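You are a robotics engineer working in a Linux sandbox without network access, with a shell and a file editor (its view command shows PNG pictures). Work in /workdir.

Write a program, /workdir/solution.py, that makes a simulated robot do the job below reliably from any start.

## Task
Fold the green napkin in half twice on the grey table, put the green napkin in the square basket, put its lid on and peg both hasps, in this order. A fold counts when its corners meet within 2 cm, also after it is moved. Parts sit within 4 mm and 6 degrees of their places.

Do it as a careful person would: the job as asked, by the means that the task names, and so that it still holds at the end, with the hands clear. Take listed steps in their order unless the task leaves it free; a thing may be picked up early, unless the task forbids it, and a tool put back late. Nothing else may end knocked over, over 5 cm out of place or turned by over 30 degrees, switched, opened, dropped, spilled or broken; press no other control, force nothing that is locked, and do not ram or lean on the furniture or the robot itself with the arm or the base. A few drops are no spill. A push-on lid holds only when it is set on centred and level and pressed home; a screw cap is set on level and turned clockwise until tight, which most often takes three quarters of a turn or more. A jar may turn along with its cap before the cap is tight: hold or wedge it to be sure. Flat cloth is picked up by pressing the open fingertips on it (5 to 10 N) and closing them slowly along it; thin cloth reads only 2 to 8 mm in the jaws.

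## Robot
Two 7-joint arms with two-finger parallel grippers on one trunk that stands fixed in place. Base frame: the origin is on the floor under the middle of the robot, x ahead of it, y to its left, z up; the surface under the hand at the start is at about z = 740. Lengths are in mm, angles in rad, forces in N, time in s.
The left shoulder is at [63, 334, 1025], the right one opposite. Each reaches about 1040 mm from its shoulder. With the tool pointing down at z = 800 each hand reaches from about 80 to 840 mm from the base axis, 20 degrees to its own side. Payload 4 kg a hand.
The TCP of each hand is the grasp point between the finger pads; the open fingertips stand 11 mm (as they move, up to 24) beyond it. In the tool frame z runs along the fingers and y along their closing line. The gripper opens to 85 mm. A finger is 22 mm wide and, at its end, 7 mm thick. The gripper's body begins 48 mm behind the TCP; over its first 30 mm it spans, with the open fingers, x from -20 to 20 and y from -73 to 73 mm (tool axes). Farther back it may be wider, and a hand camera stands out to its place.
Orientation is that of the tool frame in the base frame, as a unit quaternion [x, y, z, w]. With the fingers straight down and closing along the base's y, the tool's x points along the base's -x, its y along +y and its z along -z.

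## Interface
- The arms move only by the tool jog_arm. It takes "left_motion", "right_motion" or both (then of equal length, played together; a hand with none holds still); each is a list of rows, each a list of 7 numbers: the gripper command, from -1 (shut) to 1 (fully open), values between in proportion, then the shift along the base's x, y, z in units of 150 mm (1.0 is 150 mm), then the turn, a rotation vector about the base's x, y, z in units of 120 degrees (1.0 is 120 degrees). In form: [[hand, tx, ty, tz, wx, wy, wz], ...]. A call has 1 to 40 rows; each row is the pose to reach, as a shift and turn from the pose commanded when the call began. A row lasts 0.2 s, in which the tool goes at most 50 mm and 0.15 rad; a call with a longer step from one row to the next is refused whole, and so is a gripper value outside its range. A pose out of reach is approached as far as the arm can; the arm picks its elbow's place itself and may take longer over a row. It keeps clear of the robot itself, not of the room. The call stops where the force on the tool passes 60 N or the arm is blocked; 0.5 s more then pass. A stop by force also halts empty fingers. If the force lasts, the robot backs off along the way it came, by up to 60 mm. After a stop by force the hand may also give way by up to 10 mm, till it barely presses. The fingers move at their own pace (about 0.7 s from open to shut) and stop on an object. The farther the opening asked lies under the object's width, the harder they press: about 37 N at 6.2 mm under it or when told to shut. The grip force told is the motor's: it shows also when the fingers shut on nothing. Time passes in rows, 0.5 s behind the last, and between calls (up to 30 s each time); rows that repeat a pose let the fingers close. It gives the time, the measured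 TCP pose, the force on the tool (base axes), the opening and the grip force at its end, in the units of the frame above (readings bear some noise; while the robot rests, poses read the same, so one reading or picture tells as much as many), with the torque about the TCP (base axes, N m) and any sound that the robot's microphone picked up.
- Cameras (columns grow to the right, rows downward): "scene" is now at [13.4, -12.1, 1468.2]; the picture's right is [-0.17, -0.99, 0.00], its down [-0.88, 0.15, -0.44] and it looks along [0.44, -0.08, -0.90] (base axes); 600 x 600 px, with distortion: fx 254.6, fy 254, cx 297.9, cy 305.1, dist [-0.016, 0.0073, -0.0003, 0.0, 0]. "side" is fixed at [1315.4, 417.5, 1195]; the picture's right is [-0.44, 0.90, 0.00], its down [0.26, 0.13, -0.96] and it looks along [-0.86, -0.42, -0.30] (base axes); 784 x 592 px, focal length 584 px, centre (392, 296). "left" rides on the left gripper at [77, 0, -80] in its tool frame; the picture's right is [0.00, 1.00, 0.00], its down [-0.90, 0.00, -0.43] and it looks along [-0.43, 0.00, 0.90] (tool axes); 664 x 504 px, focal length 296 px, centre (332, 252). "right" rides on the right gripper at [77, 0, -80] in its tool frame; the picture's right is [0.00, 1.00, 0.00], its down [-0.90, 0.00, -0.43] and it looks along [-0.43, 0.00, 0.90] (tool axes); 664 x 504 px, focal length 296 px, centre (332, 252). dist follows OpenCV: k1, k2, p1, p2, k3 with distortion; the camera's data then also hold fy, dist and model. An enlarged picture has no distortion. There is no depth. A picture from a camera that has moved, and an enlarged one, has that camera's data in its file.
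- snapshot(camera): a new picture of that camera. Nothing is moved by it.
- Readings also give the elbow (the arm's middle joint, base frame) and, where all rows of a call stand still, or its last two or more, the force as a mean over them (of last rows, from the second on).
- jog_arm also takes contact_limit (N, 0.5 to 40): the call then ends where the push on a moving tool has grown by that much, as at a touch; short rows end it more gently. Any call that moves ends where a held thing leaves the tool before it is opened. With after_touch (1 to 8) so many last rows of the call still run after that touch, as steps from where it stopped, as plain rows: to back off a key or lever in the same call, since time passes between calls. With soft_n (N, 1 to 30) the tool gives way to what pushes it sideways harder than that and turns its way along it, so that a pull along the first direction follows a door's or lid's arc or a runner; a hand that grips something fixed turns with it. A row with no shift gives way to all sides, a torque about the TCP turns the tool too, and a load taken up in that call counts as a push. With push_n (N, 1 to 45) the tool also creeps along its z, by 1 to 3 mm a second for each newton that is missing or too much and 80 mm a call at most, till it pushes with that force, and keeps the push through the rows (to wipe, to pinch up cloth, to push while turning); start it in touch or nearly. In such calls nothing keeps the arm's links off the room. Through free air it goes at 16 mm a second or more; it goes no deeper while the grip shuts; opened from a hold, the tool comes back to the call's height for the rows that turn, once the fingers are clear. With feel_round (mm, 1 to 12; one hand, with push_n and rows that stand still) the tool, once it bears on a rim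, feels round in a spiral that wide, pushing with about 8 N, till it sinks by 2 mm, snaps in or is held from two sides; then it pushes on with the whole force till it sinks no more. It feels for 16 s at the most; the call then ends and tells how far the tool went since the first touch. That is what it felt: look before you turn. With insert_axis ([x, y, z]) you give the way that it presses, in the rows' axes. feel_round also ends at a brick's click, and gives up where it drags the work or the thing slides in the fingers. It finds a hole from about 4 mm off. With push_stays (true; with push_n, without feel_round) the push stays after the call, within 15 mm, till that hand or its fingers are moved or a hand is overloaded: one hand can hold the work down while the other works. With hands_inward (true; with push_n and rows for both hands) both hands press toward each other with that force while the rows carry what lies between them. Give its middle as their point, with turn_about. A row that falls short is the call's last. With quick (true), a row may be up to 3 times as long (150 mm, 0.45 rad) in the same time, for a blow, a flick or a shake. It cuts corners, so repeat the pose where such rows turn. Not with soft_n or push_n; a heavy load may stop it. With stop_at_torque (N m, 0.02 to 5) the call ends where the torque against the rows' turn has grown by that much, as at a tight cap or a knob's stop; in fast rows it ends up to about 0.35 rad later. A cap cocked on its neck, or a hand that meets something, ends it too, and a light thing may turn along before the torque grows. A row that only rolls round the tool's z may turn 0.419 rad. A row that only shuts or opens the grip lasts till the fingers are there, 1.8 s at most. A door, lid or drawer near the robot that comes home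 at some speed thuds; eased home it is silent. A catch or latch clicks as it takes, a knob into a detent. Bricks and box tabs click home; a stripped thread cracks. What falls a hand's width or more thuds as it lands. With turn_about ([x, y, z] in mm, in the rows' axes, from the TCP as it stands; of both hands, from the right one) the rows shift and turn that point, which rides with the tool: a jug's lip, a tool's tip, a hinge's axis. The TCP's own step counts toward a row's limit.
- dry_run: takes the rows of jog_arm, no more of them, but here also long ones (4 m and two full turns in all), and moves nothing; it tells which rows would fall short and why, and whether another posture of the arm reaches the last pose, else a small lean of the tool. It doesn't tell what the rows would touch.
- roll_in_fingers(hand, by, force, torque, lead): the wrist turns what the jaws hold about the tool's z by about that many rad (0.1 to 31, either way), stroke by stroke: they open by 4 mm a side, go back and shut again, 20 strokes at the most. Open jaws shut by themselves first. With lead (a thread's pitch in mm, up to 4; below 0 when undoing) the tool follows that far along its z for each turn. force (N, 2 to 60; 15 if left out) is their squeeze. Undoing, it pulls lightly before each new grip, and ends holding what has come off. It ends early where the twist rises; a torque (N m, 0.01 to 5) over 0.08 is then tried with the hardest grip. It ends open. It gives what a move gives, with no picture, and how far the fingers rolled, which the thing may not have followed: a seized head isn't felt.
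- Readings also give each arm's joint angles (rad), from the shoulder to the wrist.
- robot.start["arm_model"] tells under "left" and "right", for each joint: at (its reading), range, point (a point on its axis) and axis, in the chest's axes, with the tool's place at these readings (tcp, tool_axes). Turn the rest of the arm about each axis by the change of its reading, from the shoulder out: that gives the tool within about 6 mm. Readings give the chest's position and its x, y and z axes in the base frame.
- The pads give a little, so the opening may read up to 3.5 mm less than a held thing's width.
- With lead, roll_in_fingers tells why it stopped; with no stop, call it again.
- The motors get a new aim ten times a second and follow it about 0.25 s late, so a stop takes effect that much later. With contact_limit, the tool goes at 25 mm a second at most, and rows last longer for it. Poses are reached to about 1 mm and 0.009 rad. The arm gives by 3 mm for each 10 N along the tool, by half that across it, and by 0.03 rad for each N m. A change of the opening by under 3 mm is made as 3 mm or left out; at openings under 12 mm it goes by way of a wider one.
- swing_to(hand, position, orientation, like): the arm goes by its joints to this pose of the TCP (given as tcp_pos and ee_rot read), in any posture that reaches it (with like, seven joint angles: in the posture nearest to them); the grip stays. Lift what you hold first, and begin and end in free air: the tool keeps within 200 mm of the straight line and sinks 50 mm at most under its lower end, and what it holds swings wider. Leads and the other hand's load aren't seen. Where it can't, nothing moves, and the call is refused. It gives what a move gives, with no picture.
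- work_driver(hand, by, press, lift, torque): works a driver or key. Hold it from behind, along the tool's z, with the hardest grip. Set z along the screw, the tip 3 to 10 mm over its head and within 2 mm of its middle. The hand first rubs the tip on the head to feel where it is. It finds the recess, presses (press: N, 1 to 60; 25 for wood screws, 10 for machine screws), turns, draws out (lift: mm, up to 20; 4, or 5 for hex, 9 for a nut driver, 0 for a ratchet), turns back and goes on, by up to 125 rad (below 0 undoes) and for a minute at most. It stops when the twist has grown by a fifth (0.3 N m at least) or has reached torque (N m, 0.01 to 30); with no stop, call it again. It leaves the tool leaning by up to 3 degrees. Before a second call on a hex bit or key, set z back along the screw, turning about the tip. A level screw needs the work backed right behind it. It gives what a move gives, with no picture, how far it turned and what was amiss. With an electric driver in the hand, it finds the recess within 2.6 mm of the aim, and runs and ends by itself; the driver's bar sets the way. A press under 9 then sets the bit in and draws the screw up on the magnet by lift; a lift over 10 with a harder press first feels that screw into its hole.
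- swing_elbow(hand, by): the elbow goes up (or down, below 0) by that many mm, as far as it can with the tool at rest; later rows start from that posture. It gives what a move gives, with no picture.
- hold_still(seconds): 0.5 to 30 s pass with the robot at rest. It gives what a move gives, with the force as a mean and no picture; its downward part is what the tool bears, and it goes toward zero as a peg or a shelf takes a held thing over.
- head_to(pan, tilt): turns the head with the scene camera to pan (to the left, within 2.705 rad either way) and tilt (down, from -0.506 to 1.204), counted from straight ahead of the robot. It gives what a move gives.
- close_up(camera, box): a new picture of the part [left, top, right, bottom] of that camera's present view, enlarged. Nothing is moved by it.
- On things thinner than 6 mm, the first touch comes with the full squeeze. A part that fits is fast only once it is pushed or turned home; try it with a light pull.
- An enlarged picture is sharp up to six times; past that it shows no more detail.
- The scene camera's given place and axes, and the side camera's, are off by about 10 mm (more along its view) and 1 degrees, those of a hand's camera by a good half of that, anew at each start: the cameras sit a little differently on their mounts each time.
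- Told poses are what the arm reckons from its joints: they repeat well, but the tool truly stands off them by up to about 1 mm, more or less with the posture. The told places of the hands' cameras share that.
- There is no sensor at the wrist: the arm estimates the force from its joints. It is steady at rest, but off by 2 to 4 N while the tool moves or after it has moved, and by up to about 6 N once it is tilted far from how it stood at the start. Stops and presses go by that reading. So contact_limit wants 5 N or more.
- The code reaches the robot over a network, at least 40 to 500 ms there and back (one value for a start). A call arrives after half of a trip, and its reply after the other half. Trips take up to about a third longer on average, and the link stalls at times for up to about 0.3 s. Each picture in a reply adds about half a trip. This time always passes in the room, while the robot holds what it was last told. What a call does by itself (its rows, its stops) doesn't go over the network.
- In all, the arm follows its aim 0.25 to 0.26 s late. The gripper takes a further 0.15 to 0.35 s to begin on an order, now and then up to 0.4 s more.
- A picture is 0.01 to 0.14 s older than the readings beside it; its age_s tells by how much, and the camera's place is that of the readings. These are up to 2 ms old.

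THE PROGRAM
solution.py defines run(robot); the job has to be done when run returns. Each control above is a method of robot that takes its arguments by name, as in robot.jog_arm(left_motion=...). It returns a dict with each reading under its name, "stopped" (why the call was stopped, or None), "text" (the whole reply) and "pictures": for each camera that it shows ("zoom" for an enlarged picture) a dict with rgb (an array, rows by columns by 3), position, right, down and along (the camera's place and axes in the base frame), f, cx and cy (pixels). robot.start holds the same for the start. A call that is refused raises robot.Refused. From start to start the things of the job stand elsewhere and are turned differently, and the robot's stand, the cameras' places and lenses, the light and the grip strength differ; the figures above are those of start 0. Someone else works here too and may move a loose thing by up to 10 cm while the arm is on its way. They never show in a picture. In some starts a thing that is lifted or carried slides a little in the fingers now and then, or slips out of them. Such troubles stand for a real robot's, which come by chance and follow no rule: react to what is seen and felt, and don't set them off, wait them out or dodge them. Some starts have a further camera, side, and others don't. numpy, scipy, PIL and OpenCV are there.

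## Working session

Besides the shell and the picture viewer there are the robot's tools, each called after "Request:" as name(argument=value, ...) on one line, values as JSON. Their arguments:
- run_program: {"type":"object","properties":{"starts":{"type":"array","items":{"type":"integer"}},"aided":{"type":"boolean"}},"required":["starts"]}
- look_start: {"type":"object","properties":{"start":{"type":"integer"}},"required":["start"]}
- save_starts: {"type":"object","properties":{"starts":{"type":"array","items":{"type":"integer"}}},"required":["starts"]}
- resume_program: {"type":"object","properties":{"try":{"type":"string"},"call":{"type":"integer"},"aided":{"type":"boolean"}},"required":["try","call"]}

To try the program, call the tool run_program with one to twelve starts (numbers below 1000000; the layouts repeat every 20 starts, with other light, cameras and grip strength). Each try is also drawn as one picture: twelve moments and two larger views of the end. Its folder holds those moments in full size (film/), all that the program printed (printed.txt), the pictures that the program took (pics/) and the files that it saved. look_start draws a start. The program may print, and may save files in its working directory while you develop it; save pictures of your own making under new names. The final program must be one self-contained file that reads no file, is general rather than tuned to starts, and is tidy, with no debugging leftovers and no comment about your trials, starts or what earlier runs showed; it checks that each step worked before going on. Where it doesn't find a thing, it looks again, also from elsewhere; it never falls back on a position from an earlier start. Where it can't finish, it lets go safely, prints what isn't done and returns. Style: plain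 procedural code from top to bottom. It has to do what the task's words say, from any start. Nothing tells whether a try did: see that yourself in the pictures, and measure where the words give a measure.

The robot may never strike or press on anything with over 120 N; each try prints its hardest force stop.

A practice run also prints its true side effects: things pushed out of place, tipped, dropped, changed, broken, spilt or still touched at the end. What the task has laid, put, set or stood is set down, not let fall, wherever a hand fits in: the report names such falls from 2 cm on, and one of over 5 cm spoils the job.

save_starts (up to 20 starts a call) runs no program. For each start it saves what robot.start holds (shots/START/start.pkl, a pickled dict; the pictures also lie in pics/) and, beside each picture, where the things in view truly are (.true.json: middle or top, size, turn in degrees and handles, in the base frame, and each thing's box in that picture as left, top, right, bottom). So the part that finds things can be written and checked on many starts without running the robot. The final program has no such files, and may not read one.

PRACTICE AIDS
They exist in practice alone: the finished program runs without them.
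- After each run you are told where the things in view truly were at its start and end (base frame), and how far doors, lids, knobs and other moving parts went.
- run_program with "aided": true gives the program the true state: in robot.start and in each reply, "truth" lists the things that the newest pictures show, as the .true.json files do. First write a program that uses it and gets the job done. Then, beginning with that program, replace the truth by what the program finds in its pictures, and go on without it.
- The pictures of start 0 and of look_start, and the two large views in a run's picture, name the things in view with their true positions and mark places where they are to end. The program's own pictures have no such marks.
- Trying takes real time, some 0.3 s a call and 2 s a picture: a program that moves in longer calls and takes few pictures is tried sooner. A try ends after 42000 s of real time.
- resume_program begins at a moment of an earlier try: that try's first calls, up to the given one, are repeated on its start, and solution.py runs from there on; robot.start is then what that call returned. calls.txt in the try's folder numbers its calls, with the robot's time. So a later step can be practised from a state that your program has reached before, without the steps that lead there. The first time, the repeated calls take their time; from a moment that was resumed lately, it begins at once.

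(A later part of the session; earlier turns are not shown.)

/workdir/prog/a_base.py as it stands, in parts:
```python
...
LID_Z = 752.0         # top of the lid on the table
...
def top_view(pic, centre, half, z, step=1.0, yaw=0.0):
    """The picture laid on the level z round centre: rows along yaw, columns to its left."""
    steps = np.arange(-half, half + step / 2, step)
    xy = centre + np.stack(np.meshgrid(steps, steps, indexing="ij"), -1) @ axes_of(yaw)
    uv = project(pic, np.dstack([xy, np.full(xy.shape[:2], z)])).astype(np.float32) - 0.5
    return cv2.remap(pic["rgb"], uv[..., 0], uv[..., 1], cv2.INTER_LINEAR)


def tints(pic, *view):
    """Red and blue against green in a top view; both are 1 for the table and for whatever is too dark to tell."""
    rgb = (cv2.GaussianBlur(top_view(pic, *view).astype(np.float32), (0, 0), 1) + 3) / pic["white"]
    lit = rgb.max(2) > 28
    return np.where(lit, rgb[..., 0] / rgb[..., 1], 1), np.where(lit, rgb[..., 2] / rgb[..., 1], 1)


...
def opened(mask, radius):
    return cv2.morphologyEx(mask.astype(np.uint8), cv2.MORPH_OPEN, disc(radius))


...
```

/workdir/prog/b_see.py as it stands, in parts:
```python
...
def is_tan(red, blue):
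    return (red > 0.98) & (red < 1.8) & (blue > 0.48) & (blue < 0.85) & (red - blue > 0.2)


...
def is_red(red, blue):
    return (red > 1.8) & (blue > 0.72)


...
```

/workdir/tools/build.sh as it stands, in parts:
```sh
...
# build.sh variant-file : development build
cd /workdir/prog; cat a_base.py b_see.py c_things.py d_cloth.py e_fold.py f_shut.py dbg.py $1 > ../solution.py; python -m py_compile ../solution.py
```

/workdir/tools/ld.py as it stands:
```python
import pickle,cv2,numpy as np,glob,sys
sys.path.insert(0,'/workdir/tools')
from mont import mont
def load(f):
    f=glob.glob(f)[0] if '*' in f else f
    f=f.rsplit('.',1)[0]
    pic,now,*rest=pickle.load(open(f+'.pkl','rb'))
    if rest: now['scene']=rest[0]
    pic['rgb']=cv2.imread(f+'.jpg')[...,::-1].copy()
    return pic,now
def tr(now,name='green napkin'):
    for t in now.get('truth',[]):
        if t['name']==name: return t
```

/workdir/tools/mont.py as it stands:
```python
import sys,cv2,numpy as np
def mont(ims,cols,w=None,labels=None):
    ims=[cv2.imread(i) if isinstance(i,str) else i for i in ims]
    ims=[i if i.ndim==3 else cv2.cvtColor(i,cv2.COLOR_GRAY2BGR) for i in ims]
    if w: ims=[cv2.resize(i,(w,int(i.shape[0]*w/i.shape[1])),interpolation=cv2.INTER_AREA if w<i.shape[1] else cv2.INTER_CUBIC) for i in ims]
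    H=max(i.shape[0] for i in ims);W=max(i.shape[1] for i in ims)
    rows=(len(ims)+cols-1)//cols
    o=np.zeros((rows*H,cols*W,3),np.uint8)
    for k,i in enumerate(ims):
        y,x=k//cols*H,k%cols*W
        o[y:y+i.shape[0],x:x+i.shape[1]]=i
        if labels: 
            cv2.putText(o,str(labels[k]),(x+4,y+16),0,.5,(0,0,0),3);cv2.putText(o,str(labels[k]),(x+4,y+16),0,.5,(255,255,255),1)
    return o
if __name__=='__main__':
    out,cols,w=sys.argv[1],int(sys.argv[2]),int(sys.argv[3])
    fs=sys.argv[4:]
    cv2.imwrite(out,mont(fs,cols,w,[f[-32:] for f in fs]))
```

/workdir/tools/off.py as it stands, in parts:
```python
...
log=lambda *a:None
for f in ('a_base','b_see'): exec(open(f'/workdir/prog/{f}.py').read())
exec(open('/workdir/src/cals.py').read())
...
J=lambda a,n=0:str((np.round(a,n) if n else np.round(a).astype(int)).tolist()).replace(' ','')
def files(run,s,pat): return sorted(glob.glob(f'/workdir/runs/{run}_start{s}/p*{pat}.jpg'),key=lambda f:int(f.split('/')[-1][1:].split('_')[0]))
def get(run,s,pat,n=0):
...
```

```bash
cd /workdir; for s in 0 1 2; do echo "=== $s"; cut -c1-210 runs/044_start$s/log.txt | grep -v "^ *[0-9]* \(laid\|PINCH\)"; done
```

```text
=== 0
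   0 layout 0 {'fix': [(65, 48, 90), (55, 44, 90), (75, 50, 110)], 'fixes': 0, 'limit': 400, 'run': 290, 'lean0': 0.0, 'lean1': 0.45, 'tilt': 0.35, 'attempts': 2, 'slack': 0}
  28 CAL [-5.244, 5.138, -11.161, 0.004, -0.003, -0.012] 480 581
  28 CAL [0.257, 0.477, 6.265, 0.005, -0.015, 0.004] 478 632
  32 LOCATE basket 800.0 [549.4,-333.7] 12.4 side 239.0 seen 1.00 T [550,-334,770] 13/0
  33 PEGS [[328,-424],[317,-258]] T [317,-258,760] -16/0 [328,-425,760] 2/0
  36 LOCATE lid 752.0 [472.2,316.8] 69.1 side 238.3 seen 1.00 T [472,316,759] 69/0
  38 KNOB [-0.0,0.2]
  44 stopped stopped in row 3 (left hand): the force on the tool changed by as much as was asked; the commanded pose now lies on the 
  46 knob wall=156 l [471.5,317.1,782.1] F[-1,-2,2] w25.5 g37 q7 -0.6
  51 stopped stopped in row 1 (left hand): the force on the tool changed by as much as was asked; the commanded pose now lies on the 
  51 touch 0.8 wall=170 l [475.0,354.6,782.1] F[0,-3,3] w25.5 g37 q7 0.4
  55 LOCATE lid 752.0 [474.4,356.1] 0.5 side 238.7 seen 1.00 T [475,355,759] 0/0
  58 INTRUDER
  62 LOCATE basket 800.0 [549.1,-333.8] 12.4 side 238.9 seen 1.00 T [550,-334,770] 13/0
  65 PEGS [[328,-424],[317,-258]] T [317,-258,760] -16/0 [328,-425,760] 2/0
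  68 LOCATE lid 752.0 [474.8,356.1] 0.5 side 238.5 seen 1.00 T [475,355,759] 0/0
  72 INTRUDER
  76 LOCATE basket 800.0 [549.1,-334.3] 12.4 side 238.8 seen 1.00 T [550,-334,770] 13/0
  78 PEGS [[328,-424],[317,-258]] T [317,-258,760] -16/0 [328,-425,760] 2/0
  81 LOCATE lid 752.0 [474.5,355.9] 0.5 side 238.5 seen 1.00 T [475,355,759] 0/0
  85 SHAPE area 0.32 [-96,-92,-160,-115] stray 84 T [[519,-17,741],[460,-105,741],[591,-159,741],[664,84,741]] top67
  85 HOLD ('left', 'right') [620,-23] span 210 line 1.28 {'right'} 1.0
 102 stopped stopped in row 1 (left hand): the force on the tool changed by as much as was asked; the commanded pose now lies on the 
 113 INTRUDER
 117 LOCATE basket 800.0 [549.0,-333.6] 12.4 side 239.1 seen 1.00 T [550,-334,770] 13/0
 118 PEGS [[328,-424],[317,-258]] T [317,-258,760] -16/0 [328,-425,760] 2/0
 122 LOCATE lid 752.0 [474.9,355.8] 0.5 side 238.5 seen 1.00 T [475,355,759] 0/0
 126 INTRUDER
 130 LOCATE basket 800.0 [549.1,-333.8] 12.5 side 238.8 seen 1.00 T [550,-334,770] 13/0
 132 PEGS [[328,-424],[317,-257]] T [317,-258,760] -16/0 [328,-425,760] 2/0
 136 LOCATE lid 752.0 [474.6,355.6] 0.5 side 238.6 seen 1.00 T [475,355,759] 0/0
 139 INTRUDER
 143 LOCATE basket 800.0 [549.3,-333.9] 12.4 side 239.0 seen 1.00 T [550,-334,770] 13/0
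 146 PEGS [[328,-424],[317,-257]] T [317,-258,760] -16/0 [328,-425,760] 2/0
 149 LOCATE lid 752.0 [474.7,356.1] 0.5 side 238.5 seen 1.00 T [475,355,759] 0/0
 153 SHAPE area 0.72 [-44,-60,-18,-90] stray 8 T [[435,204,741],[347,-124,741],[687,-160,741],[683,146,741]] top25
 153 HOLD ('left', 'right') [517,-94] span 299 line 3.08 {'right', 'left'} -1.0
 157 SHORT left [147.16   0.45] [367,-86,765] [0.433, 0.791, -0.85, 1.41, 0.627, 1.215, -1.745] carry
 157 SHORT right [149.27   0.35] [667,-103,765] [-2.672, -0.841, -2.683, 1.1, -0.36, 1.302, -0.45] carry
 167 SHORT left [1.571e+01 1.000e-02] [399,-75,884] [0.436, 0.843, -0.819, 1.449, 0.651, 1.134, -1.751] let_go
 170 INTRUDER
 174 LOCATE basket 800.0 [548.9,-333.7] 12.5 side 239.0 seen 1.00 T [550,-334,770] 13/0
 176 PEGS [[328,-424],[317,-257]] T [317,-258,760] -16/0 [328,-425,760] 2/0
 179 LOCATE lid 752.0 [474.7,355.9] 0.5 side 238.4 seen 1.00 T [475,355,759] 0/0
 184 INTRUDER
 187 LOCATE basket 800.0 [549.1,-334.0] 12.4 side 238.9 seen 1.00 T [550,-334,770] 13/0
 189 PEGS [[328,-424],[317,-258]] T [317,-258,760] -16/0 [328,-425,760] 2/0
 193 LOCATE lid 752.0 [475.0,356.2] 0.5 side 238.6 seen 1.00 T [475,355,759] 0/0
 196 INTRUDER
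 200 LOCATE basket 800.0 [549.1,-334.1] 12.5 side 238.7 seen 1.00 T [550,-334,770] 13/0
 202 PEGS [[328,-424],[317,-257]] T [317,-258,760] -16/0 [328,-425,760] 2/0
 205 LOCATE lid 752.0 [475.0,356.0] 0.6 side 238.6 seen 1.00 T [475,355,759] 0/0
 209 SHAPE area 0.72 [-44,-61,-18,-90] stray 8 T [[435,204,741],[347,-124,741],[687,-160,741],[683,146,741]] top25
 209 HOLD ('left', 'right') [518,-94] span 298 line 3.08 {'right', 'left'} -1.0
 213 SHORT left [146.25   0.44] [368,-86,765] [0.393, 0.836, -0.955, 1.403, 0.709, 1.258, -1.789] carry
 213 SHORT right [149.55   0.35] [667,-103,765] [-2.66, -0.838, -2.663, 1.11, -0.372, 1.293, -0.44] carry
 225 INTRUDER
 228 LOCATE basket 800.0 [548.9,-334.0] 12.4 side 239.0 seen 1.00 T [550,-334,770] 13/0
 230 PEGS [[328,-424],[317,-258]] T [317,-258,760] -16/0 [328,-425,760] 2/0
 234 LOCATE lid 752.0 [474.5,355.5] 0.6 side 238.3 seen 1.00 T [475,355,759] 0/0
 238 INTRUDER
 242 LOCATE basket 800.0 [549.0,-333.7] 12.5 side 238.9 seen 1.00 T [550,-334,770] 13/0
 244 PEGS [[328,-424],[317,-257]] T [317,-258,760] -16/0 [328,-425,760] 2/0
 247 LOCATE lid 752.0 [474.4,356.2] 0.6 side 238.4 seen 1.00 T [475,355,759] 0/0
 250 INTRUDER
 254 LOCATE basket 800.0 [548.7,-333.8] 12.4 side 238.9 seen 1.00 T [550,-334,770] 13/0
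 256 PEGS [[328,-424],[317,-258]] T [317,-258,760] -16/0 [328,-425,760] 2/0
 260 LOCATE lid 752.0 [474.7,356.0] 0.5 side 238.4 seen 1.00 T [475,355,759] 0/0
 263 SHAPE area 0.72 [-42,-63,-18,-91] stray 6 T [[435,204,741],[347,-124,741],[687,-160,741],[683,146,741]] top25
 263 HOLD ('left', 'right') [518,-94] span 298 line 3.08 {'right', 'left'} -1.0
 266 SHORT left [163.65   0.58] [368,-85,765] [0.485, 0.73, -0.696, 1.372, 0.489, 1.208, -1.745] carry
 266 SHORT right [172.6    0.47] [667,-102,765] [-2.69, -0.773, -2.71, 1.18, -0.325, 1.272, -0.552] carry
 278 INTRUDER
 282 LOCATE basket 800.0 [549.0,-333.8] 12.5 side 238.9 seen 1.00 T [550,-334,770] 13/0
 284 PEGS [[328,-424],[317,-258]] T [317,-258,760] -16/0 [328,-425,760] 2/0
 288 LOCATE lid 752.0 [474.7,356.0] 0.5 side 238.3 seen 1.00 T [475,355,759] 0/0
 292 INTRUDER
 296 LOCATE basket 800.0 [549.0,-333.9] 12.5 side 238.9 seen 1.00 T [550,-334,770] 13/0
 298 PEGS [[328,-424],[317,-258]] T [317,-258,760] -16/0 [328,-425,760] 2/0
 302 LOCATE lid 752.0 [475.0,356.2] 0.5 side 238.5 seen 1.00 T [475,355,759] 0/0
 306 INTRUDER
 309 LOCATE basket 800.0 [549.2,-334.0] 12.5 side 239.2 seen 1.00 T [550,-334,770] 13/0
 312 PEGS [[328,-424],[317,-257]] T [317,-258,760] -16/0 [328,-425,760] 2/0
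 316 LOCATE lid 752.0 [474.6,355.9] 0.6 side 238.4 seen 1.00 T [475,355,759] 0/0
 320 SHAPE area 0.72 [-43,-60,-18,-90] stray 7 T [[435,204,741],[347,-124,741],[687,-160,741],[683,146,741]] top25
 320 HOLD ('left', 'right') [517,-94] span 298 line 3.08 {'right', 'left'} -1.0
 324 SHORT left [162.71   0.57] [367,-85,765] [0.75, 0.632, -0.199, 1.391, 0.147, 1.126, -1.489] carry
 324 SHORT right [173.31   0.47] [667,-103,765] [-2.66, -0.782, -2.649, 1.176, -0.361, 1.288, -0.529] carry
 337 INTRUDER
 340 LOCATE basket 800.0 [548.9,-333.8] 12.5 side 238.9 seen 1.00 T [550,-334,770] 13/0
 342 PEGS [[328,-424],[317,-257]] T [317,-258,760] -16/0 [328,-425,760] 2/0
 346 LOCATE lid 752.0 [474.8,355.7] 0.5 side 238.6 seen 1.00 T [475,355,759] 0/0
 350 INTRUDER
 354 LOCATE basket 800.0 [549.0,-333.9] 12.5 side 238.9 seen 1.00 T [550,-334,770] 13/0
 356 PEGS [[328,-424],[317,-257]] T [317,-258,760] -16/0 [328,-425,760] 2/0
 360 LOCATE lid 752.0 [474.6,356.2] 0.6 side 238.6 seen 1.00 T [475,355,759] 0/0
 364 INTRUDER
 368 LOCATE basket 800.0 [549.1,-333.8] 12.4 side 239.0 seen 1.00 T [550,-334,770] 13/0
 370 PEGS [[328,-424],[317,-258]] T [317,-258,760] -16/0 [328,-425,760] 2/0
 373 LOCATE lid 752.0 [474.7,356.1] 0.5 side 238.3 seen 1.00 T [475,355,759] 0/0
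 377 SHAPE area 0.72 [-44,-63,-18,-90] stray 8 T [[435,204,741],[347,-124,741],[687,-160,741],[683,146,741]] top25
 377 HOLD ('left', 'right') [518,-93] span 299 line 3.09 {'right', 'left'} -1.0
 380 SHORT left [164.4    0.57] [368,-85,765] [0.848, 0.623, -0.031, 1.386, 0.042, 1.127, -1.41] carry
 380 SHORT right [174.37   0.47] [668,-102,765] [-2.66, -0.782, -2.653, 1.173, -0.36, 1.29, -0.532] carry
 393 INTRUDER
 397 LOCATE basket 800.0 [548.9,-334.2] 12.4 side 238.7 seen 1.00 T [550,-334,770] 13/0
 399 PEGS [[328,-424],[317,-258]] T [317,-258,760] -16/0 [328,-425,760] 2/0
 403 LOCATE lid 752.0 [474.8,355.9] 0.5 side 238.5 seen 1.00 T [475,355,759] 0/0
 406 INTRUDER
 410 LOCATE basket 800.0 [549.0,-334.0] 12.4 side 238.9 seen 1.00 T [550,-334,770] 13/0
 412 PEGS [[328,-424],[317,-258]] T [317,-258,760] -16/0 [328,-425,760] 2/0
 415 LOCATE lid 752.0 [474.7,356.0] 0.5 side 238.3 seen 1.00 T [475,355,759] 0/0
 419 INTRUDER
 422 LOCATE basket 800.0 [549.0,-333.9] 12.5 side 239.0 seen 1.00 T [550,-334,770] 13/0
 424 PEGS [[328,-425],[317,-258]] T [317,-258,760] -16/0 [328,-425,760] 2/0
 428 LOCATE lid 752.0 [474.6,356.2] 0.5 side 238.4 seen 1.00 T [475,355,759] 0/0
 432 SHAPE area 0.72 [-44,-62,-18,-92] stray 8 T [[435,204,741],[347,-124,741],[687,-160,741],[683,146,741]] top25
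 432 HOLD ('left', 'right') [517,-94] span 298 line 3.09 {'right', 'left'} -1.0
 435 SHORT left [163.79   0.57] [368,-86,765] [0.911, 0.621, 0.082, 1.393, -0.04, 1.124, -1.34] carry
 435 SHORT right [172.68   0.47] [667,-102,765] [-2.656, -0.785, -2.644, 1.175, -0.367, 1.288, -0.532] carry
 444 FAILED time
 445 SHORT left [130.8   0. ] [408,-72,1024] [0.906, 0.658, 0.082, 1.426, -0.052, 1.058, -1.332] withdraw
=== 1
   0 layout 1 {'fix': [(65, 48, 90), (55, 44, 90), (75, 50, 110)], 'fixes': 1, 'limit': 400, 'run': 290, 'lean0': 0.3, 'lean1': 0.45, 'tilt': 0.35, 'attempts': 2, 'slack': 0}
  32 CAL [-2.695, 3.259, 2.178, -0.005, 0.003, 0.0] 388 467
  32 CAL [-3.735, 0.049, 3.942, 0.012, 0.004, 0.008] 436 545
  37 LOCATE basket 800.0 [571.4,-273.5] 7.6 side 238.1 seen 1.00 T [571,-274,770] 8/0
  40 PEGS [[335,-391],[336,-243]] T [336,-244,760] -10/0 [335,-392,760] 20/0
  43 LOCATE lid 752.0 [495.5,358.0] 17.0 side 238.3 seen 1.00 T [495,358,759] 17/0
  45 KNOB [0.1,-0.2]
  52 stopped stopped in row 3 (left hand): the force on the tool changed by as much as was asked; the commanded pose now lies on the 
  55 knob wall=161 l [494.7,357.7,781.7] F[-1,0,0] w26.1 g29 q7 -0.1
  58 stopped stopped in row 1 (left hand): the force on the tool changed by as much as was asked; the commanded pose now lies on the 
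  58 touch 0.1 wall=173 l [501.9,407.4,781.4] F[-2,0,2] w26.1 g28 q7 0.2
  63 LOCATE lid 752.0 [502.8,407.1] -0.3 side 238.4 seen 1.00 T [502,407,759] 0/0
  68 INTRUDER
  72 LOCATE basket 800.0 [571.1,-273.5] 7.6 side 238.1 seen 1.00 T [571,-274,770] 8/0
  74 PEGS [[335,-392],[336,-244]] T [336,-244,760] -10/0 [335,-392,760] 20/0
  78 LOCATE lid 752.0 [502.8,407.3] -0.3 side 238.3 seen 1.00 T [502,407,759] 0/0
  82 INTRUDER
  87 LOCATE basket 800.0 [571.3,-273.5] 7.6 side 238.2 seen 1.00 T [571,-274,770] 8/0
  89 PEGS [[335,-392],[336,-244]] T [336,-244,760] -10/0 [335,-392,760] 20/0
  94 LOCATE lid 752.0 [502.8,407.2] -0.3 side 238.2 seen 1.00 T [502,407,759] 0/0
  98 SHAPE area 0.27 [-138,-159,-136,-139] stray 51 T [[541,78,741],[473,-6,773],[640,-43,741],[623,178,741]] top62
  98 HOLD ('left', 'right') [630,62] span 170 line 1.59 {'right'} 1.0
 122 stopped stopped in row 2 (right hand): the force on the tool changed by as much as was asked; the commanded pose now lies on the
 134 SHAPE area 0.77 [-106,8,-12,-12] stray 20 T [[493,285,740],[357,-16,741],[694,-117,741],[608,210,741]] top25
 134 HOLD ('left', 'right') [524,-30] span 299 line 2.85 {'right', 'left'} -1.0
 150 SHORT left [30.52  0.  ] [382,12,824] [0.452, 0.735, -0.508, 1.833, 0.555, 0.695, -0.99] carry
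 150 SHORT right [2.811e+01 1.000e-02] [665,-72,824] [-2.494, -1.215, -2.21, 0.833, -0.876, 1.421, -0.286] carry
 156 stopped stopped in row 1 (left hand): the force on the tool changed by as much as was asked; the commanded pose now lies on the 
 171 SHAPE area 0.94 [-8,-6,-29,-1] stray 5 T [[707,231,741],[354,235,742],[367,-109,741],[693,-112,741]] top18
 171 HOLD ('left', 'right') [535,197] span 311 line -0.01 set() -1.0
 190 stopped stopped in row 1 (right hand): the force on the tool changed by as much as was asked; the commanded pose now lies on the
 205 SHAPE area 0.98 [-7,-2,-5,1] stray 4 T [[342,243,741],[358,-107,741],[707,-98,749],[692,250,741]] top9
 205 FLAT missing [2,-1,0,2,-2,-1,3,1] sides [345,347,348,349] skew -9 [[691,252],[708,-95],[360,-105],[346,244]] [15,-15]
 205 HOLD ('left', 'right') [534,-62] span 317 line 3.17 {'right', 'left'} -1.0
 212 SHORT left [209.41   0.64] [375,-67,765] [0.115, 0.628, -0.916, 1.625, 0.557, 1.161, -1.841] carry
 212 SHORT right [170.25   0.53] [693,-57,765] [-2.677, -0.876, -2.997, 0.908, -0.12, 1.384, -0.848] carry
 224 SHAPE area 0.98 [-7,-2,-5,1] stray 4 T [[342,243,741],[358,-107,741],[707,-98,749],[692,250,741]] top9
 224 FLAT missing [2,-1,0,3,-2,-1,3,2] sides [345,347,348,349] skew -9 [[691,252],[708,-95],[360,-105],[346,244]] [15,-15]
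 234 ## 1shut p36 2.1/2.1 T [[365,248,741],[375,-108,741],[688,-101,749],[674,252,741]] top26
 238 ## 1hang p37 2.1/2.1 T [[794,251,768],[789,-103,768],[811,-107,772],[810,243,772]] top203
 249 FOLD1 under [677,245] off [-2,2] beyond [3,9] contrast 0.11 layers [[0,169],[0,178],[0,176],[0,173]] T [[678,250,741],[680,-105,741],[680,-106,750],[676,242,742]] top26
 256 ROLL angle -0.100 top-under [14,-4] contrast 0.11 turn 0.015 scatter 16 T [[678,251,741],[690,242,743],[680,256,741],[674,246,742]] top34
 258 ROLL angle -0.085 top-under [12,-2] contrast 0.11 turn 0.000 scatter 14 T [[678,251,741],[688,244,743],[678,258,741],[674,246,742]] top34
 266 LOCATE basket 800.0 [571.2,-273.4] 7.6 side 238.1 seen 1.00 T [571,-274,770] 8/0
 271 PACKET share 1.03 contrast 0.12 beyond [5,12] top [684,244] lie -0.01 tip -1 T [[678,251,741],[688,244,743],[678,258,741],[674,246,742]] top18
 284 SCOOP wall=1794 l [539.6,385.4,1021.5] F[-2,0,2] w50.1 g0 q7 -0.1 | r [536.1,110.3,766.2] F[-2,-2,7] w2.4 g8 q7 -1.0
 284 ## Tshut p44 50.1/2.4 T [[674,248,741],[683,241,743],[674,255,741],[670,244,742]] top27
 290 ## Tgate p45 50.1/2.4 T [[532,152,741],[543,154,744],[527,154,741],[534,147,742]] top43
 294 HAULED wall=1961 l [539.7,385.5,1021.4] F[-2,0,1] w50.1 g0 q7 -0.1 | r [517.8,-343.8,778.2] F[1,1,3] w2.7 g8 q7 0.5
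 299 LOCATE basket 800.0 [571.2,-273.3] 7.6 side 238.1 seen 1.00 T [571,-274,770] 8/0
 299 PACKET share 0.96 contrast 0.02 beyond [4,-10] top [592,-136] lie 0.37 tip -19 T [[575,-160,769],[610,-170,753],[579,-159,777],[579,-161,769]] top38
 331 LOCATE basket 800.0 [571.1,-273.2] 7.6 side 238.1 seen 1.00 T [571,-274,770] 8/0
 333 PEGS [[335,-392],[336,-244]] T [336,-244,760] -10/0 [335,-392,760] 20/0
 336 LOCATE lid 752.0 [503.2,407.3] -0.4 side 238.5 seen 1.00 T [502,407,759] 0/0
 340 INTRUDER
 344 LOCATE basket 800.0 [571.5,-273.7] 7.7 side 238.0 seen 1.00 T [571,-274,770] 8/0
 346 PEGS [[335,-392],[336,-244]] T [336,-244,760] -10/0 [335,-392,760] 20/0
 350 LOCATE lid 752.0 [503.1,407.3] -0.3 side 238.4 seen 1.00 T [502,407,759] 0/0
 354 INTRUDER
 359 LOCATE basket 800.0 [571.5,-273.7] 7.6 side 238.2 seen 1.00 T [571,-274,770] 8/0
 361 PEGS [[335,-391],[336,-244]] T [336,-244,760] -10/0 [335,-392,760] 20/0
 365 LOCATE lid 752.0 [503.0,407.4] -0.3 side 238.3 seen 1.00 T [502,407,759] 0/0
 370 INTRUDER
 374 LOCATE basket 800.0 [571.3,-273.5] 7.6 side 238.1 seen 1.00 T [571,-274,770] 8/0
 377 PEGS [[335,-391],[336,-244]] T [336,-244,760] -10/0 [335,-392,760] 20/0
 381 LOCATE lid 752.0 [502.9,407.4] -0.3 side 238.2 seen 1.00 T [502,407,759] 0/0
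 386 SHAPE area 0.37 [85,-167,92,-262] stray 98 T [[562,79,741],[327,86,741],[556,6,741],[749,-40,747]] top39
 386 HOLD ('left', 'right') [539,41] span 278 line 3.00 {'right', 'left'} -1.0
 393 SHORT left [145.51   0.47] [400,60,765] [-0.031, 1.227, -1.735, 1.66, 1.227, 1.693, -2.007] carry
 393 SHORT right [156.09   0.34] [676,21,765] [-2.342, -1.091, -1.984, 0.915, -0.97, 1.555, -0.463] carry
 399 stopped stopped in row 1 (left hand): the arm was blocked (hand on the other arm); the commanded pose is now the measured one
 402 stopped stopped in row 2 (left hand): the arm was blocked (arm near the other arm); the commanded pose is now the measured one
 402 FAILED time
=== 2
   0 layout 2 {'fix': [(65, 48, 90), (55, 44, 90), (75, 50, 110)], 'fixes': 2, 'limit': 400, 'run': 290, 'lean0': 0.0, 'lean1': 0.45, 'tilt': 0.2, 'attempts': 2, 'slack': 0}
  26 CAL [5.501, -2.964, -6.898, 0.008, -0.014, 0.013] 322 419
  26 CAL [-2.39, -3.166, 2.277, 0.003, -0.0, 0.009] 446 615
  30 LOCATE basket 800.0 [474.0,-358.2] 87.5 side 238.0 seen 0.99 T [474,-359,770] 88/0
  32 PEGS [[297,-487],[293,-307]] T [293,-307,760] -6/0 [299,-487,760] 36/0
  34 LOCATE lid 752.0 [437.4,257.7] -28.4 side 237.3 seen 0.95 T [437,256,759] -28/0
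  36 KNOB [0.7,-1.3]
  42 stopped stopped in row 3 (left hand): the force on the tool changed by as much as was asked; the commanded pose now lies on the 
  44 knob wall=148 l [436.7,257.6,781.9] F[1,-3,-3] w25.6 g38 q7 0.3
  48 stopped stopped in row 1 (left hand): the force on the tool changed by as much as was asked; the commanded pose now lies on the 
  48 touch 0.3 wall=163 l [431.6,342.0,781.6] F[2,-1,-1] w25.6 g38 q7 0.1
  51 LOCATE lid 752.0 [432.6,344.7] -0.7 side 237.7 seen 0.99 T [432,342,759] 0/0
  55 INTRUDER
  58 LOCATE basket 800.0 [474.1,-358.4] 87.1 side 238.0 seen 0.99 T [474,-359,770] 88/0
  60 PEGS [[298,-486],[294,-307]] T [293,-307,760] -6/0 [299,-487,760] 36/0
  64 LOCATE lid 752.0 [432.7,345.3] -0.5 side 237.5 seen 0.97 T [432,342,759] 0/0
  67 INTRUDER
  70 LOCATE basket 800.0 [474.0,-357.8] 87.4 side 238.1 seen 0.99 T [474,-359,770] 88/0
  73 PEGS [[297,-487],[294,-307]] T [293,-307,760] -6/0 [299,-487,760] 36/0
  76 LOCATE lid 752.0 [432.7,345.0] -0.5 side 237.7 seen 0.99 T [432,342,759] 0/0
  80 SHAPE area 0.31 [-117,-142,-131,-161] stray 42 T [[466,-87,741],[404,-176,768],[572,-212,741],[565,-17,741]] top58
  80 HOLD ('left', 'right') [562,-95] span 182 line 1.46 {'right'} 1.0
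  97 stopped stopped in row 1 (left hand): the force on the tool changed by as much as was asked; the commanded pose now lies on the 
 107 INTRUDER
 110 LOCATE basket 800.0 [474.1,-358.4] 87.2 side 237.7 seen 1.00 T [474,-359,770] 88/0
 112 PEGS [[296,-486],[293,-307]] T [293,-307,760] -6/0 [299,-487,760] 36/0
 116 LOCATE lid 752.0 [432.5,345.0] -0.5 side 237.5 seen 0.91 T [432,342,759] 0/0
 120 INTRUDER
 123 LOCATE basket 800.0 [474.5,-357.9] 87.2 side 237.8 seen 1.00 T [474,-359,770] 88/0
 125 PEGS [[297,-486],[293,-307]] T [293,-307,760] -6/0 [299,-487,760] 36/0
 129 LOCATE lid 752.0 [433.2,344.5] -0.7 side 237.8 seen 0.99 T [432,342,759] 0/0
 132 INTRUDER
 136 LOCATE basket 800.0 [473.6,-358.2] 87.2 side 237.4 seen 1.00 T [474,-359,770] 88/0
 138 PEGS [[298,-486],[294,-307]] T [293,-307,760] -6/0 [299,-487,760] 36/0
 141 LOCATE lid 752.0 [432.2,344.9] -0.5 side 237.4 seen 0.97 T [432,342,759] 0/0
 144 INTRUDER
 148 LOCATE basket 800.0 [473.7,-357.8] 87.2 side 237.7 seen 1.00 T [474,-359,770] 88/0
 150 PEGS [[298,-486],[293,-307]] T [293,-307,760] -6/0 [299,-487,760] 36/0
 153 LOCATE lid 752.0 [432.3,346.1] -0.4 side 237.7 seen 0.99 T [432,342,759] 0/0
 157 INTRUDER
 161 LOCATE basket 800.0 [474.3,-358.1] 87.3 side 237.5 seen 1.00 T [474,-359,770] 88/0
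 163 PEGS [[298,-487],[293,-308]] T [293,-307,760] -6/0 [299,-487,760] 36/0
 166 LOCATE lid 752.0 [432.5,344.8] -0.7 side 237.3 seen 0.98 T [432,342,759] 0/0
 170 INTRUDER
 174 LOCATE basket 800.0 [474.3,-357.8] 87.3 side 237.6 seen 1.00 T [474,-359,770] 88/0
 176 PEGS [[298,-486],[293,-307]] T [293,-307,760] -6/0 [299,-487,760] 36/0
 180 LOCATE lid 752.0 [432.9,344.6] -0.6 side 237.9 seen 0.99 T [432,342,759] 0/0
 180 FAILED the napkin is not in sight
```

```bash
cd /workdir; cat > tools/lg.sh <<'E'
#!/bin/bash
# lg.sh run pattern starts... : compact log lines
r=$1; p=$2; shift 2
for s in "$@"; do echo "== $s"; grep -E "$p" runs/${r}_start$s/log.txt | sed -E 's/,74[012]\]/]/g; s/stopped stopped in row [0-9]+ /STOP /; s/; the commanded.*//; s/wall=[0-9]+ //' | cut -c1-${W:-175}; done
E
chmod +x tools/lg.sh; ls runs/044_start3 | head -30
cat > tools/new.py <<'E'
import sys; sys.path.insert(0,'/workdir/tools')
from ld import *
log=lambda *a:None
for f in ('a_base','b_see','c_things','d_cloth','e_fold','f_shut'): exec(open(f'/workdir/prog/{f}.py').read())
J=lambda a,n=0:str((np.round(a,n) if n else np.round(a).astype(int)).tolist()).replace(' ','')
def files(run,s,pat): return sorted(glob.glob(f'/workdir/runs/{run}_start{s}/p*{pat}.jpg'),key=lambda f:int(f.split('/')[-1][1:].split('_')[0]))
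def grid(ims,cols,out):
    h,w=ims[0].shape[:2]; ims=ims+[np.zeros_like(ims[0])]*(-len(ims)%cols)
    cv2.imwrite(out,np.vstack([np.hstack(ims[i:i+cols]) for i in range(0,len(ims),cols)])[...,::-1])
def label(im,t):
    im=np.ascontiguousarray(im); cv2.putText(im,str(t),(4,16),0,0.55,(255,0,0),2); return im
E
python - <<'E'
exec(open('/workdir/tools/new.py').read())
ims=[]
for s in (0,1,2,3,12,19):
    L=files('044',s,'left_survey')[0]; R=files('044',s,'right_survey')[0]
    v={'left':load(L)[0],'right':load(R)[0]}; sc=load(L)[1]['scene']; c=np.array([480,sc['lane']])
    im=np.zeros((661,661,3),np.uint8); other=np.zeros((661,661),bool)
    for hand, half in (("left", np.s_[:, 330:]), ("right", np.s_[:, :330])):
        red,blue=tints(v[hand],c,330,LID_Z); other[half]=(is_tan(red,blue)|is_red(red,blue))[half]; im[half]=top_view(v[hand],c,330,LID_Z)[half]
    im[opened(other,5)>0]=(255,0,255)
    ims.append(label(cv2.resize(im[::-1,::-1],(440,440)),s))
grid(ims,3,'/workdir/v/a.jpg')
E
```

```text
calls.txt
film
film.png
log.txt
p01_left_look_down.jpg
p01_left_look_down.pkl
p02_right_look_down.jpg
p02_right_look_down.pkl
p03_left_calibrate.jpg
p03_left_calibrate.pkl
p04_right_calibrate.jpg
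p04_right_calibrate.pkl
p05_left_calibrate.jpg
p05_left_calibrate.pkl
p06_right_calibrate.jpg
p06_right_calibrate.pkl
p07_left_calibrate.jpg
p07_left_calibrate.pkl
p08_right_calibrate.jpg
p08_right_calibrate.pkl
p09_left_calibrate.jpg
p09_left_calibrate.pkl
p10_right_calibrate.jpg
p10_right_calibrate.pkl
p11_right_look_down.jpg
p11_right_look_down.pkl
p12_right_look_down.jpg
p12_right_look_down.pkl
p13_left_look_down.jpg
p13_left_look_down.pkl
```

View /workdir/v/a.jpg

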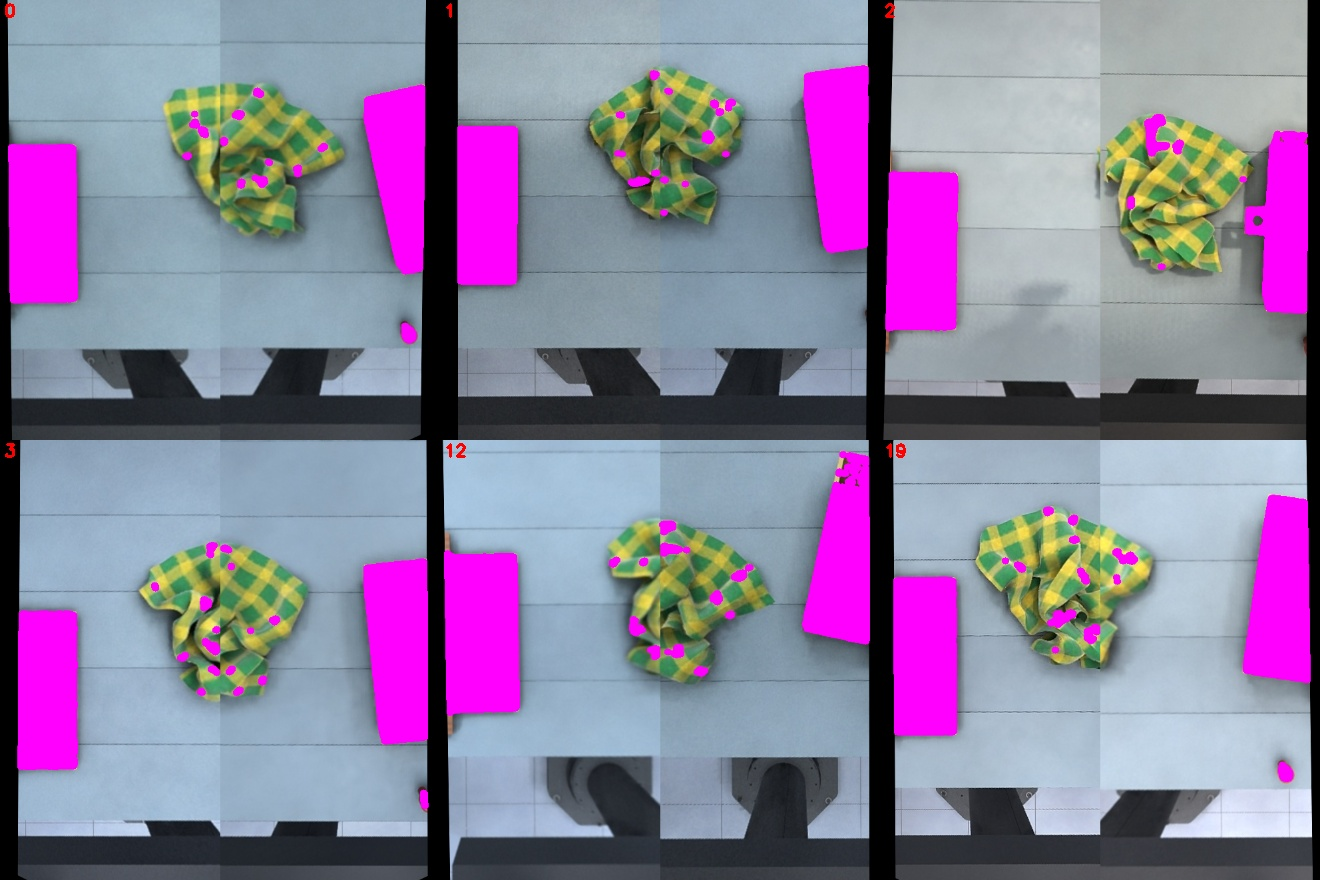

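```bash
cd /workdir; W=200 tools/lg.sh 044 "SHAPE|HOLD|FLAT|FIX|FOLD1|ROLL|PACKET|SCOOP|SHORT|blocked|passed|FAILED" 4 5 7 9 | sed -E 's/\[-?[0-9.]+, -?[0-9.]+, .*\] (carry|let_go)/\1/'
```

```text
== 4
  70 SHAPE area 0.34 [-149,-89,-131,-116] stray 51 T [[501,0],[434,-81],[612,-126],[640,124]] top69
  70 HOLD ('left', 'right') [614,10] span 214 line 1.44 {'right'} 1.0
  87 SHAPE area 0.33 [-139,-55,-133,-196] stray 32 T [[502,-1],[434,-80],[630,-127],[636,136]] top68
  87 HOLD ('left', 'right') [612,20] span 218 line 1.51 {'right'} 1.0
 158 SHAPE area 0.64 [4,-38,-32,-94] stray 74 T [[339,196,743],[409,52],[665,-111],[677,216]] top27
 158 HOLD ('left', 'right') [521,173] span 326 line 0.05 set() -1.0
 191 SHAPE area 0.97 [-11,0,-10,2] stray 3 T [[347,-83],[693,-61,744],[675,290],[343,249]] top11
 191 FLAT missing [0,1,2,14,-1,0,4,-2] sides [345,352,346,348] skew 5 [[673,291],[693,-61],[348,-81],[329,266]] [15,15]
 191 FIX 55 44 90
 210 HOLD ('left', 'right') [642,116] span 327 line 1.64 {'right'} 1.0
 238 SHAPE area 1.00 [0,5,-5,-1] stray 2 T [[342,-60],[694,-82],[723,270],[383,276]] top8
 238 FLAT missing [0,1,1,13,1,0,1,-1] sides [350,355,350,351] skew 5 [[721,270],[692,-84],[343,-57],[371,293]] [15,15]
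 238 FIX 75 50 110
 258 HOLD ('left', 'right') [660,103] span 327 line 1.51 {'right'} 1.0
 286 SHAPE area 0.99 [-6,6,-3,0] stray 2 T [[341,-82],[696,-80],[698,270],[357,255]] top8
 286 FLAT missing [2,1,1,13,2,0,1,-1] sides [350,354,351,351] skew 3 [[696,273],[694,-81],[343,-79],[346,272]] [15,15]
 286 FIX 65 48 90
 306 HOLD ('left', 'right') [647,104] span 327 line 1.57 {'right'} 1.0
 339 SHAPE area 1.00 [-5,5,-1,1] stray 3 T [[341,-88,743],[697,-83,743],[693,265],[353,250]] top8
 339 FLAT missing [2,0,1,13,1,0,1,-1] sides [351,352,352,352] skew -0 [[691,269],[695,-83],[343,-85],[341,266]] [15,15]
 339 FIX 55 44 90
 360 HOLD ('left', 'right') [647,98] span 328 line 1.59 {'right'} 1.0
 388 SHAPE area 0.99 [-6,5,-5,1] stray 2 T [[343,-85,743],[698,-78],[695,269],[355,254]] top10
 388 FLAT missing [2,1,0,13,3,0,1,-2] sides [350,353,350,352] skew 1 [[693,273],[695,-79],[345,-82],[343,270]] [15,15]
 388 FIX 75 50 110
 424 HOLD ('left', 'right') [631,113] span 332 line 1.68 {'right'} 1.0
 446 FAILED time
== 5
 126 SHAPE area 0.15 [-157,-232,-136,-172] stray 68 T [[593,-81],[535,-171,769],[680,-165],[667,-22]] top60
 126 HOLD ('right',) [723,-119] span 0 line 1.57 ['right'] 1.0
 159 SHAPE area 0.36 [-35,-174,-62,-209] stray 17 T [[414,-62],[338,-27],[574,-71,743],[567,-14]] top32
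 159 HOLD ('left', 'right') [522,26] span 248 line -0.33 set() -1.0
 200 SHAPE area 0.54 [-181,-31,-124,12] stray 10 T [[618,-130],[516,-165],[490,152],[538,180,766]] top42
 200 HOLD ('left', 'right') [554,12] span 281 line 1.78 {'right'} 1.0
 232 SHAPE area 0.99 [-2,-2,-1,-3] stray 4 T [[700,-182],[350,-156],[379,199],[727,165,758]] top18
 232 FLAT missing [3,6,1,1,4,1,2,-1] sides [354,349,354,350] skew 1 [[733,165],[703,-183],[350,-153],[380,195]] [-15,15]
 232 HOLD ('left', 'right') [402,9] span 303 line 1.49 {'right'} -1.0
 264 SHAPE area 0.98 [-7,-2,-8,4] stray 3 T [[724,-206],[375,-198],[382,154,752],[728,141,758]] top18
 264 FLAT missing [5,5,1,3,3,0,1,-1] sides [350,350,350,352] skew -4 [[734,142],[725,-208],[375,-197],[383,155]] [-15,15]
 293 FOLD1 under [680,147] off [1,2] beyond [2,8] contrast 0.10 layers [[0,173],[0,176],[0,175],[0,177]] T [[678,-204],[679,-201],[676,157],[675,145,760]] top28
 300 ROLL angle -0.100 top-under [8,-13] contrast 0.09 turn 0.020 scatter 19 T [[674,152,748],[687,135,745],[676,157],[678,152,746]] top35
 302 ROLL angle -0.080 top-under [6,-12] contrast 0.10 turn 0.010 scatter 18 T [[673,153,748],[687,136,745],[676,157],[678,152,746]] top34
 315 HOLD ('left',) [634,129] span 0 line 1.57 ['right'] 1.0
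 393 SHAPE area 0.45 [8,-233,-20,-133] stray 30 T [[430,-42,750],[674,-13],[442,-14],[316,-31,657]] top32
 393 HOLD ('left', 'right') [513,-18] span 286 line -0.25 set() -1.0
 425 FAILED time
== 7
 103 SHAPE area 0.34 [-129,-130,-121,-89] stray 83 T [[446,-35],[374,-96],[546,-136],[570,68]] top67
 103 HOLD ('left', 'right') [555,-52] span 207 line 1.50 {'right'} 1.0
 164 SHAPE area 0.93 [2,-28,-19,1] stray 6 T [[374,201,747],[351,-148],[672,-117],[716,161]] top16
 164 HOLD ('left', 'right') [403,22] span 318 line 1.52 {'right'} -1.0
 194 SHAPE area 0.89 [-2,0,-84,12] stray 17 T [[318,180,743],[355,-151],[647,-191],[663,156]] top20
 194 HOLD ('left', 'right') [618,-16] span 311 line 1.51 {'right'} 1.0
 223 SHAPE area 1.00 [-3,2,-5,4] stray 2 T [[345,195],[340,-153,760],[685,-173],[700,176]] top20
 223 FLAT missing [1,3,9,1,0,0,1,0] sides [351,352,349,352] skew -2 [[698,177],[682,-174],[334,-158],[348,194]] [15,-15]
 223 FIX 65 48 90
 244 HOLD ('left', 'right') [643,-4] span 323 line 1.51 {'right'} 1.0
 272 SHAPE area 0.95 [-13,2,-20,-1] stray 2 T [[335,181,743],[343,-168,760],[676,-171],[681,176]] top20
 272 FLAT missing [2,2,7,3,2,-1,3,0] sides [343,351,335,351] skew 1 [[678,178],[673,-172],[338,-171],[335,180]] [15,-15]
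 272 FIX 55 44 90
 291 HOLD ('left', 'right') [639,2] span 323 line 1.57 {'right'} 1.0
 325 SHAPE area 0.98 [-2,2,-14,0] stray 2 T [[336,183,743],[336,-171,749],[679,-175],[692,171]] top12
 325 FLAT missing [2,2,0,2,2,-1,1,0] sides [351,351,341,352] skew 0 [[689,175],[676,-176],[335,-169],[338,183]] [15,-15]
 350 FOLD1 under [679,178] off [0,2] beyond [2,3] contrast 0.11 layers [[0,174],[0,177],[0,177],[0,175]] T [[680,179],[679,-176],[680,-175,747],[681,176]] top26
 357 ROLL angle -0.100 top-under [10,-10] contrast 0.10 turn 0.010 scatter 15 T [[680,180],[688,166,757],[685,179,744],[681,177]] top34
 370 PACKET share 1.02 contrast 0.12 beyond [10,11] top [685,170] lie -0.02 tip 1 T [[680,179],[688,166,757],[685,179,745],[681,177]] top18
 382 SCOOP l [539.0,314.6,1020.9] F[1,2,2] w50.0 g0 q7 0.3 | r [539.5,37.2,765.9] F[0,-2,8] w2.3 g9 q7 -0.9
 417 PACKET share 0.98 contrast 0.13 beyond [2,11] top [682,167] lie -0.02 tip -2 T [[678,177],[683,164,758],[680,175,746],[679,175]] top37
 429 SCOOP l [540.7,314.7,1022.2] F[1,0,2] w50.0 g0 q7 0.2 | r [546.9,46.4,766.0] F[-3,-1,8] w2.9 g10 q7 -1.1
 443 PACKET share 0.93 contrast 0.13 beyond [3,21] top [540,-285] lie 0.18 tip -0 T [[532,-266,746],[540,-283,757],[529,-267,748],[529,-267,747]] top34
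 478 FAILED time
== 9
 107 SHAPE area 0.26 [-139,-171,-114,-190] stray 41 T [[525,31],[459,-59,749],[600,-146],[663,107]] top61
 107 HOLD ('left', 'right') [650,32] span 143 line 1.64 {'right'} 1.0
 136 SHAPE area 0.76 [-8,-8,-19,-63] stray 73 T [[415,230],[324,-40],[641,-109],[612,127,748]] top33
 136 HOLD ('left', 'right') [502,-53] span 304 line 2.90 {'left', 'right'} -1.0
 173 SHAPE area 0.86 [4,2,-163,35] stray 70 T [[702,193],[348,215],[398,-113],[649,-137]] top26
 173 HOLD ('left', 'right') [650,28] span 311 line 1.47 {'right'} 1.0
 202 SHAPE area 0.98 [-4,5,-8,-6] stray 4 T [[721,224],[367,238],[363,-109,744],[692,-111]] top7
 202 FLAT missing [2,16,3,-2,4,0,-1,0] sides [350,353,346,346] skew -11 [[719,225],[709,-128],[363,-109],[369,237]] [-15,-15]
 202 FIX 55 44 90
 220 HOLD ('left', 'right') [413,55] span 315 line 1.58 {'right'} -1.0
 249 SHAPE area 0.97 [-11,1,-8,1] stray 3 T [[714,226],[363,225],[362,-120],[694,-111]] top8
 249 FLAT missing [1,14,4,0,3,-1,1,0] sides [346,352,346,348] skew -2 [[712,225],[711,-127],[365,-122],[367,226]] [-15,-15]
 249 FIX 75 50 110
 314 HOLD ('left', 'right') [426,20] span 276 line 1.67 {'right'} -1.0
 342 SHAPE area 0.98 [-3,0,-9,-1] stray 3 T [[702,245],[346,253],[338,-95,743],[674,-92]] top9
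 342 FLAT missing [1,14,2,-1,3,0,1,0] sides [351,352,348,348] skew -2 [[700,245],[690,-107],[342,-95],[349,253]] [-15,-15]
 342 FIX 65 48 90
 394 HOLD ('left', 'right') [401,68] span 325 line 1.62 {'right'} -1.0
 420 FAILED time
```

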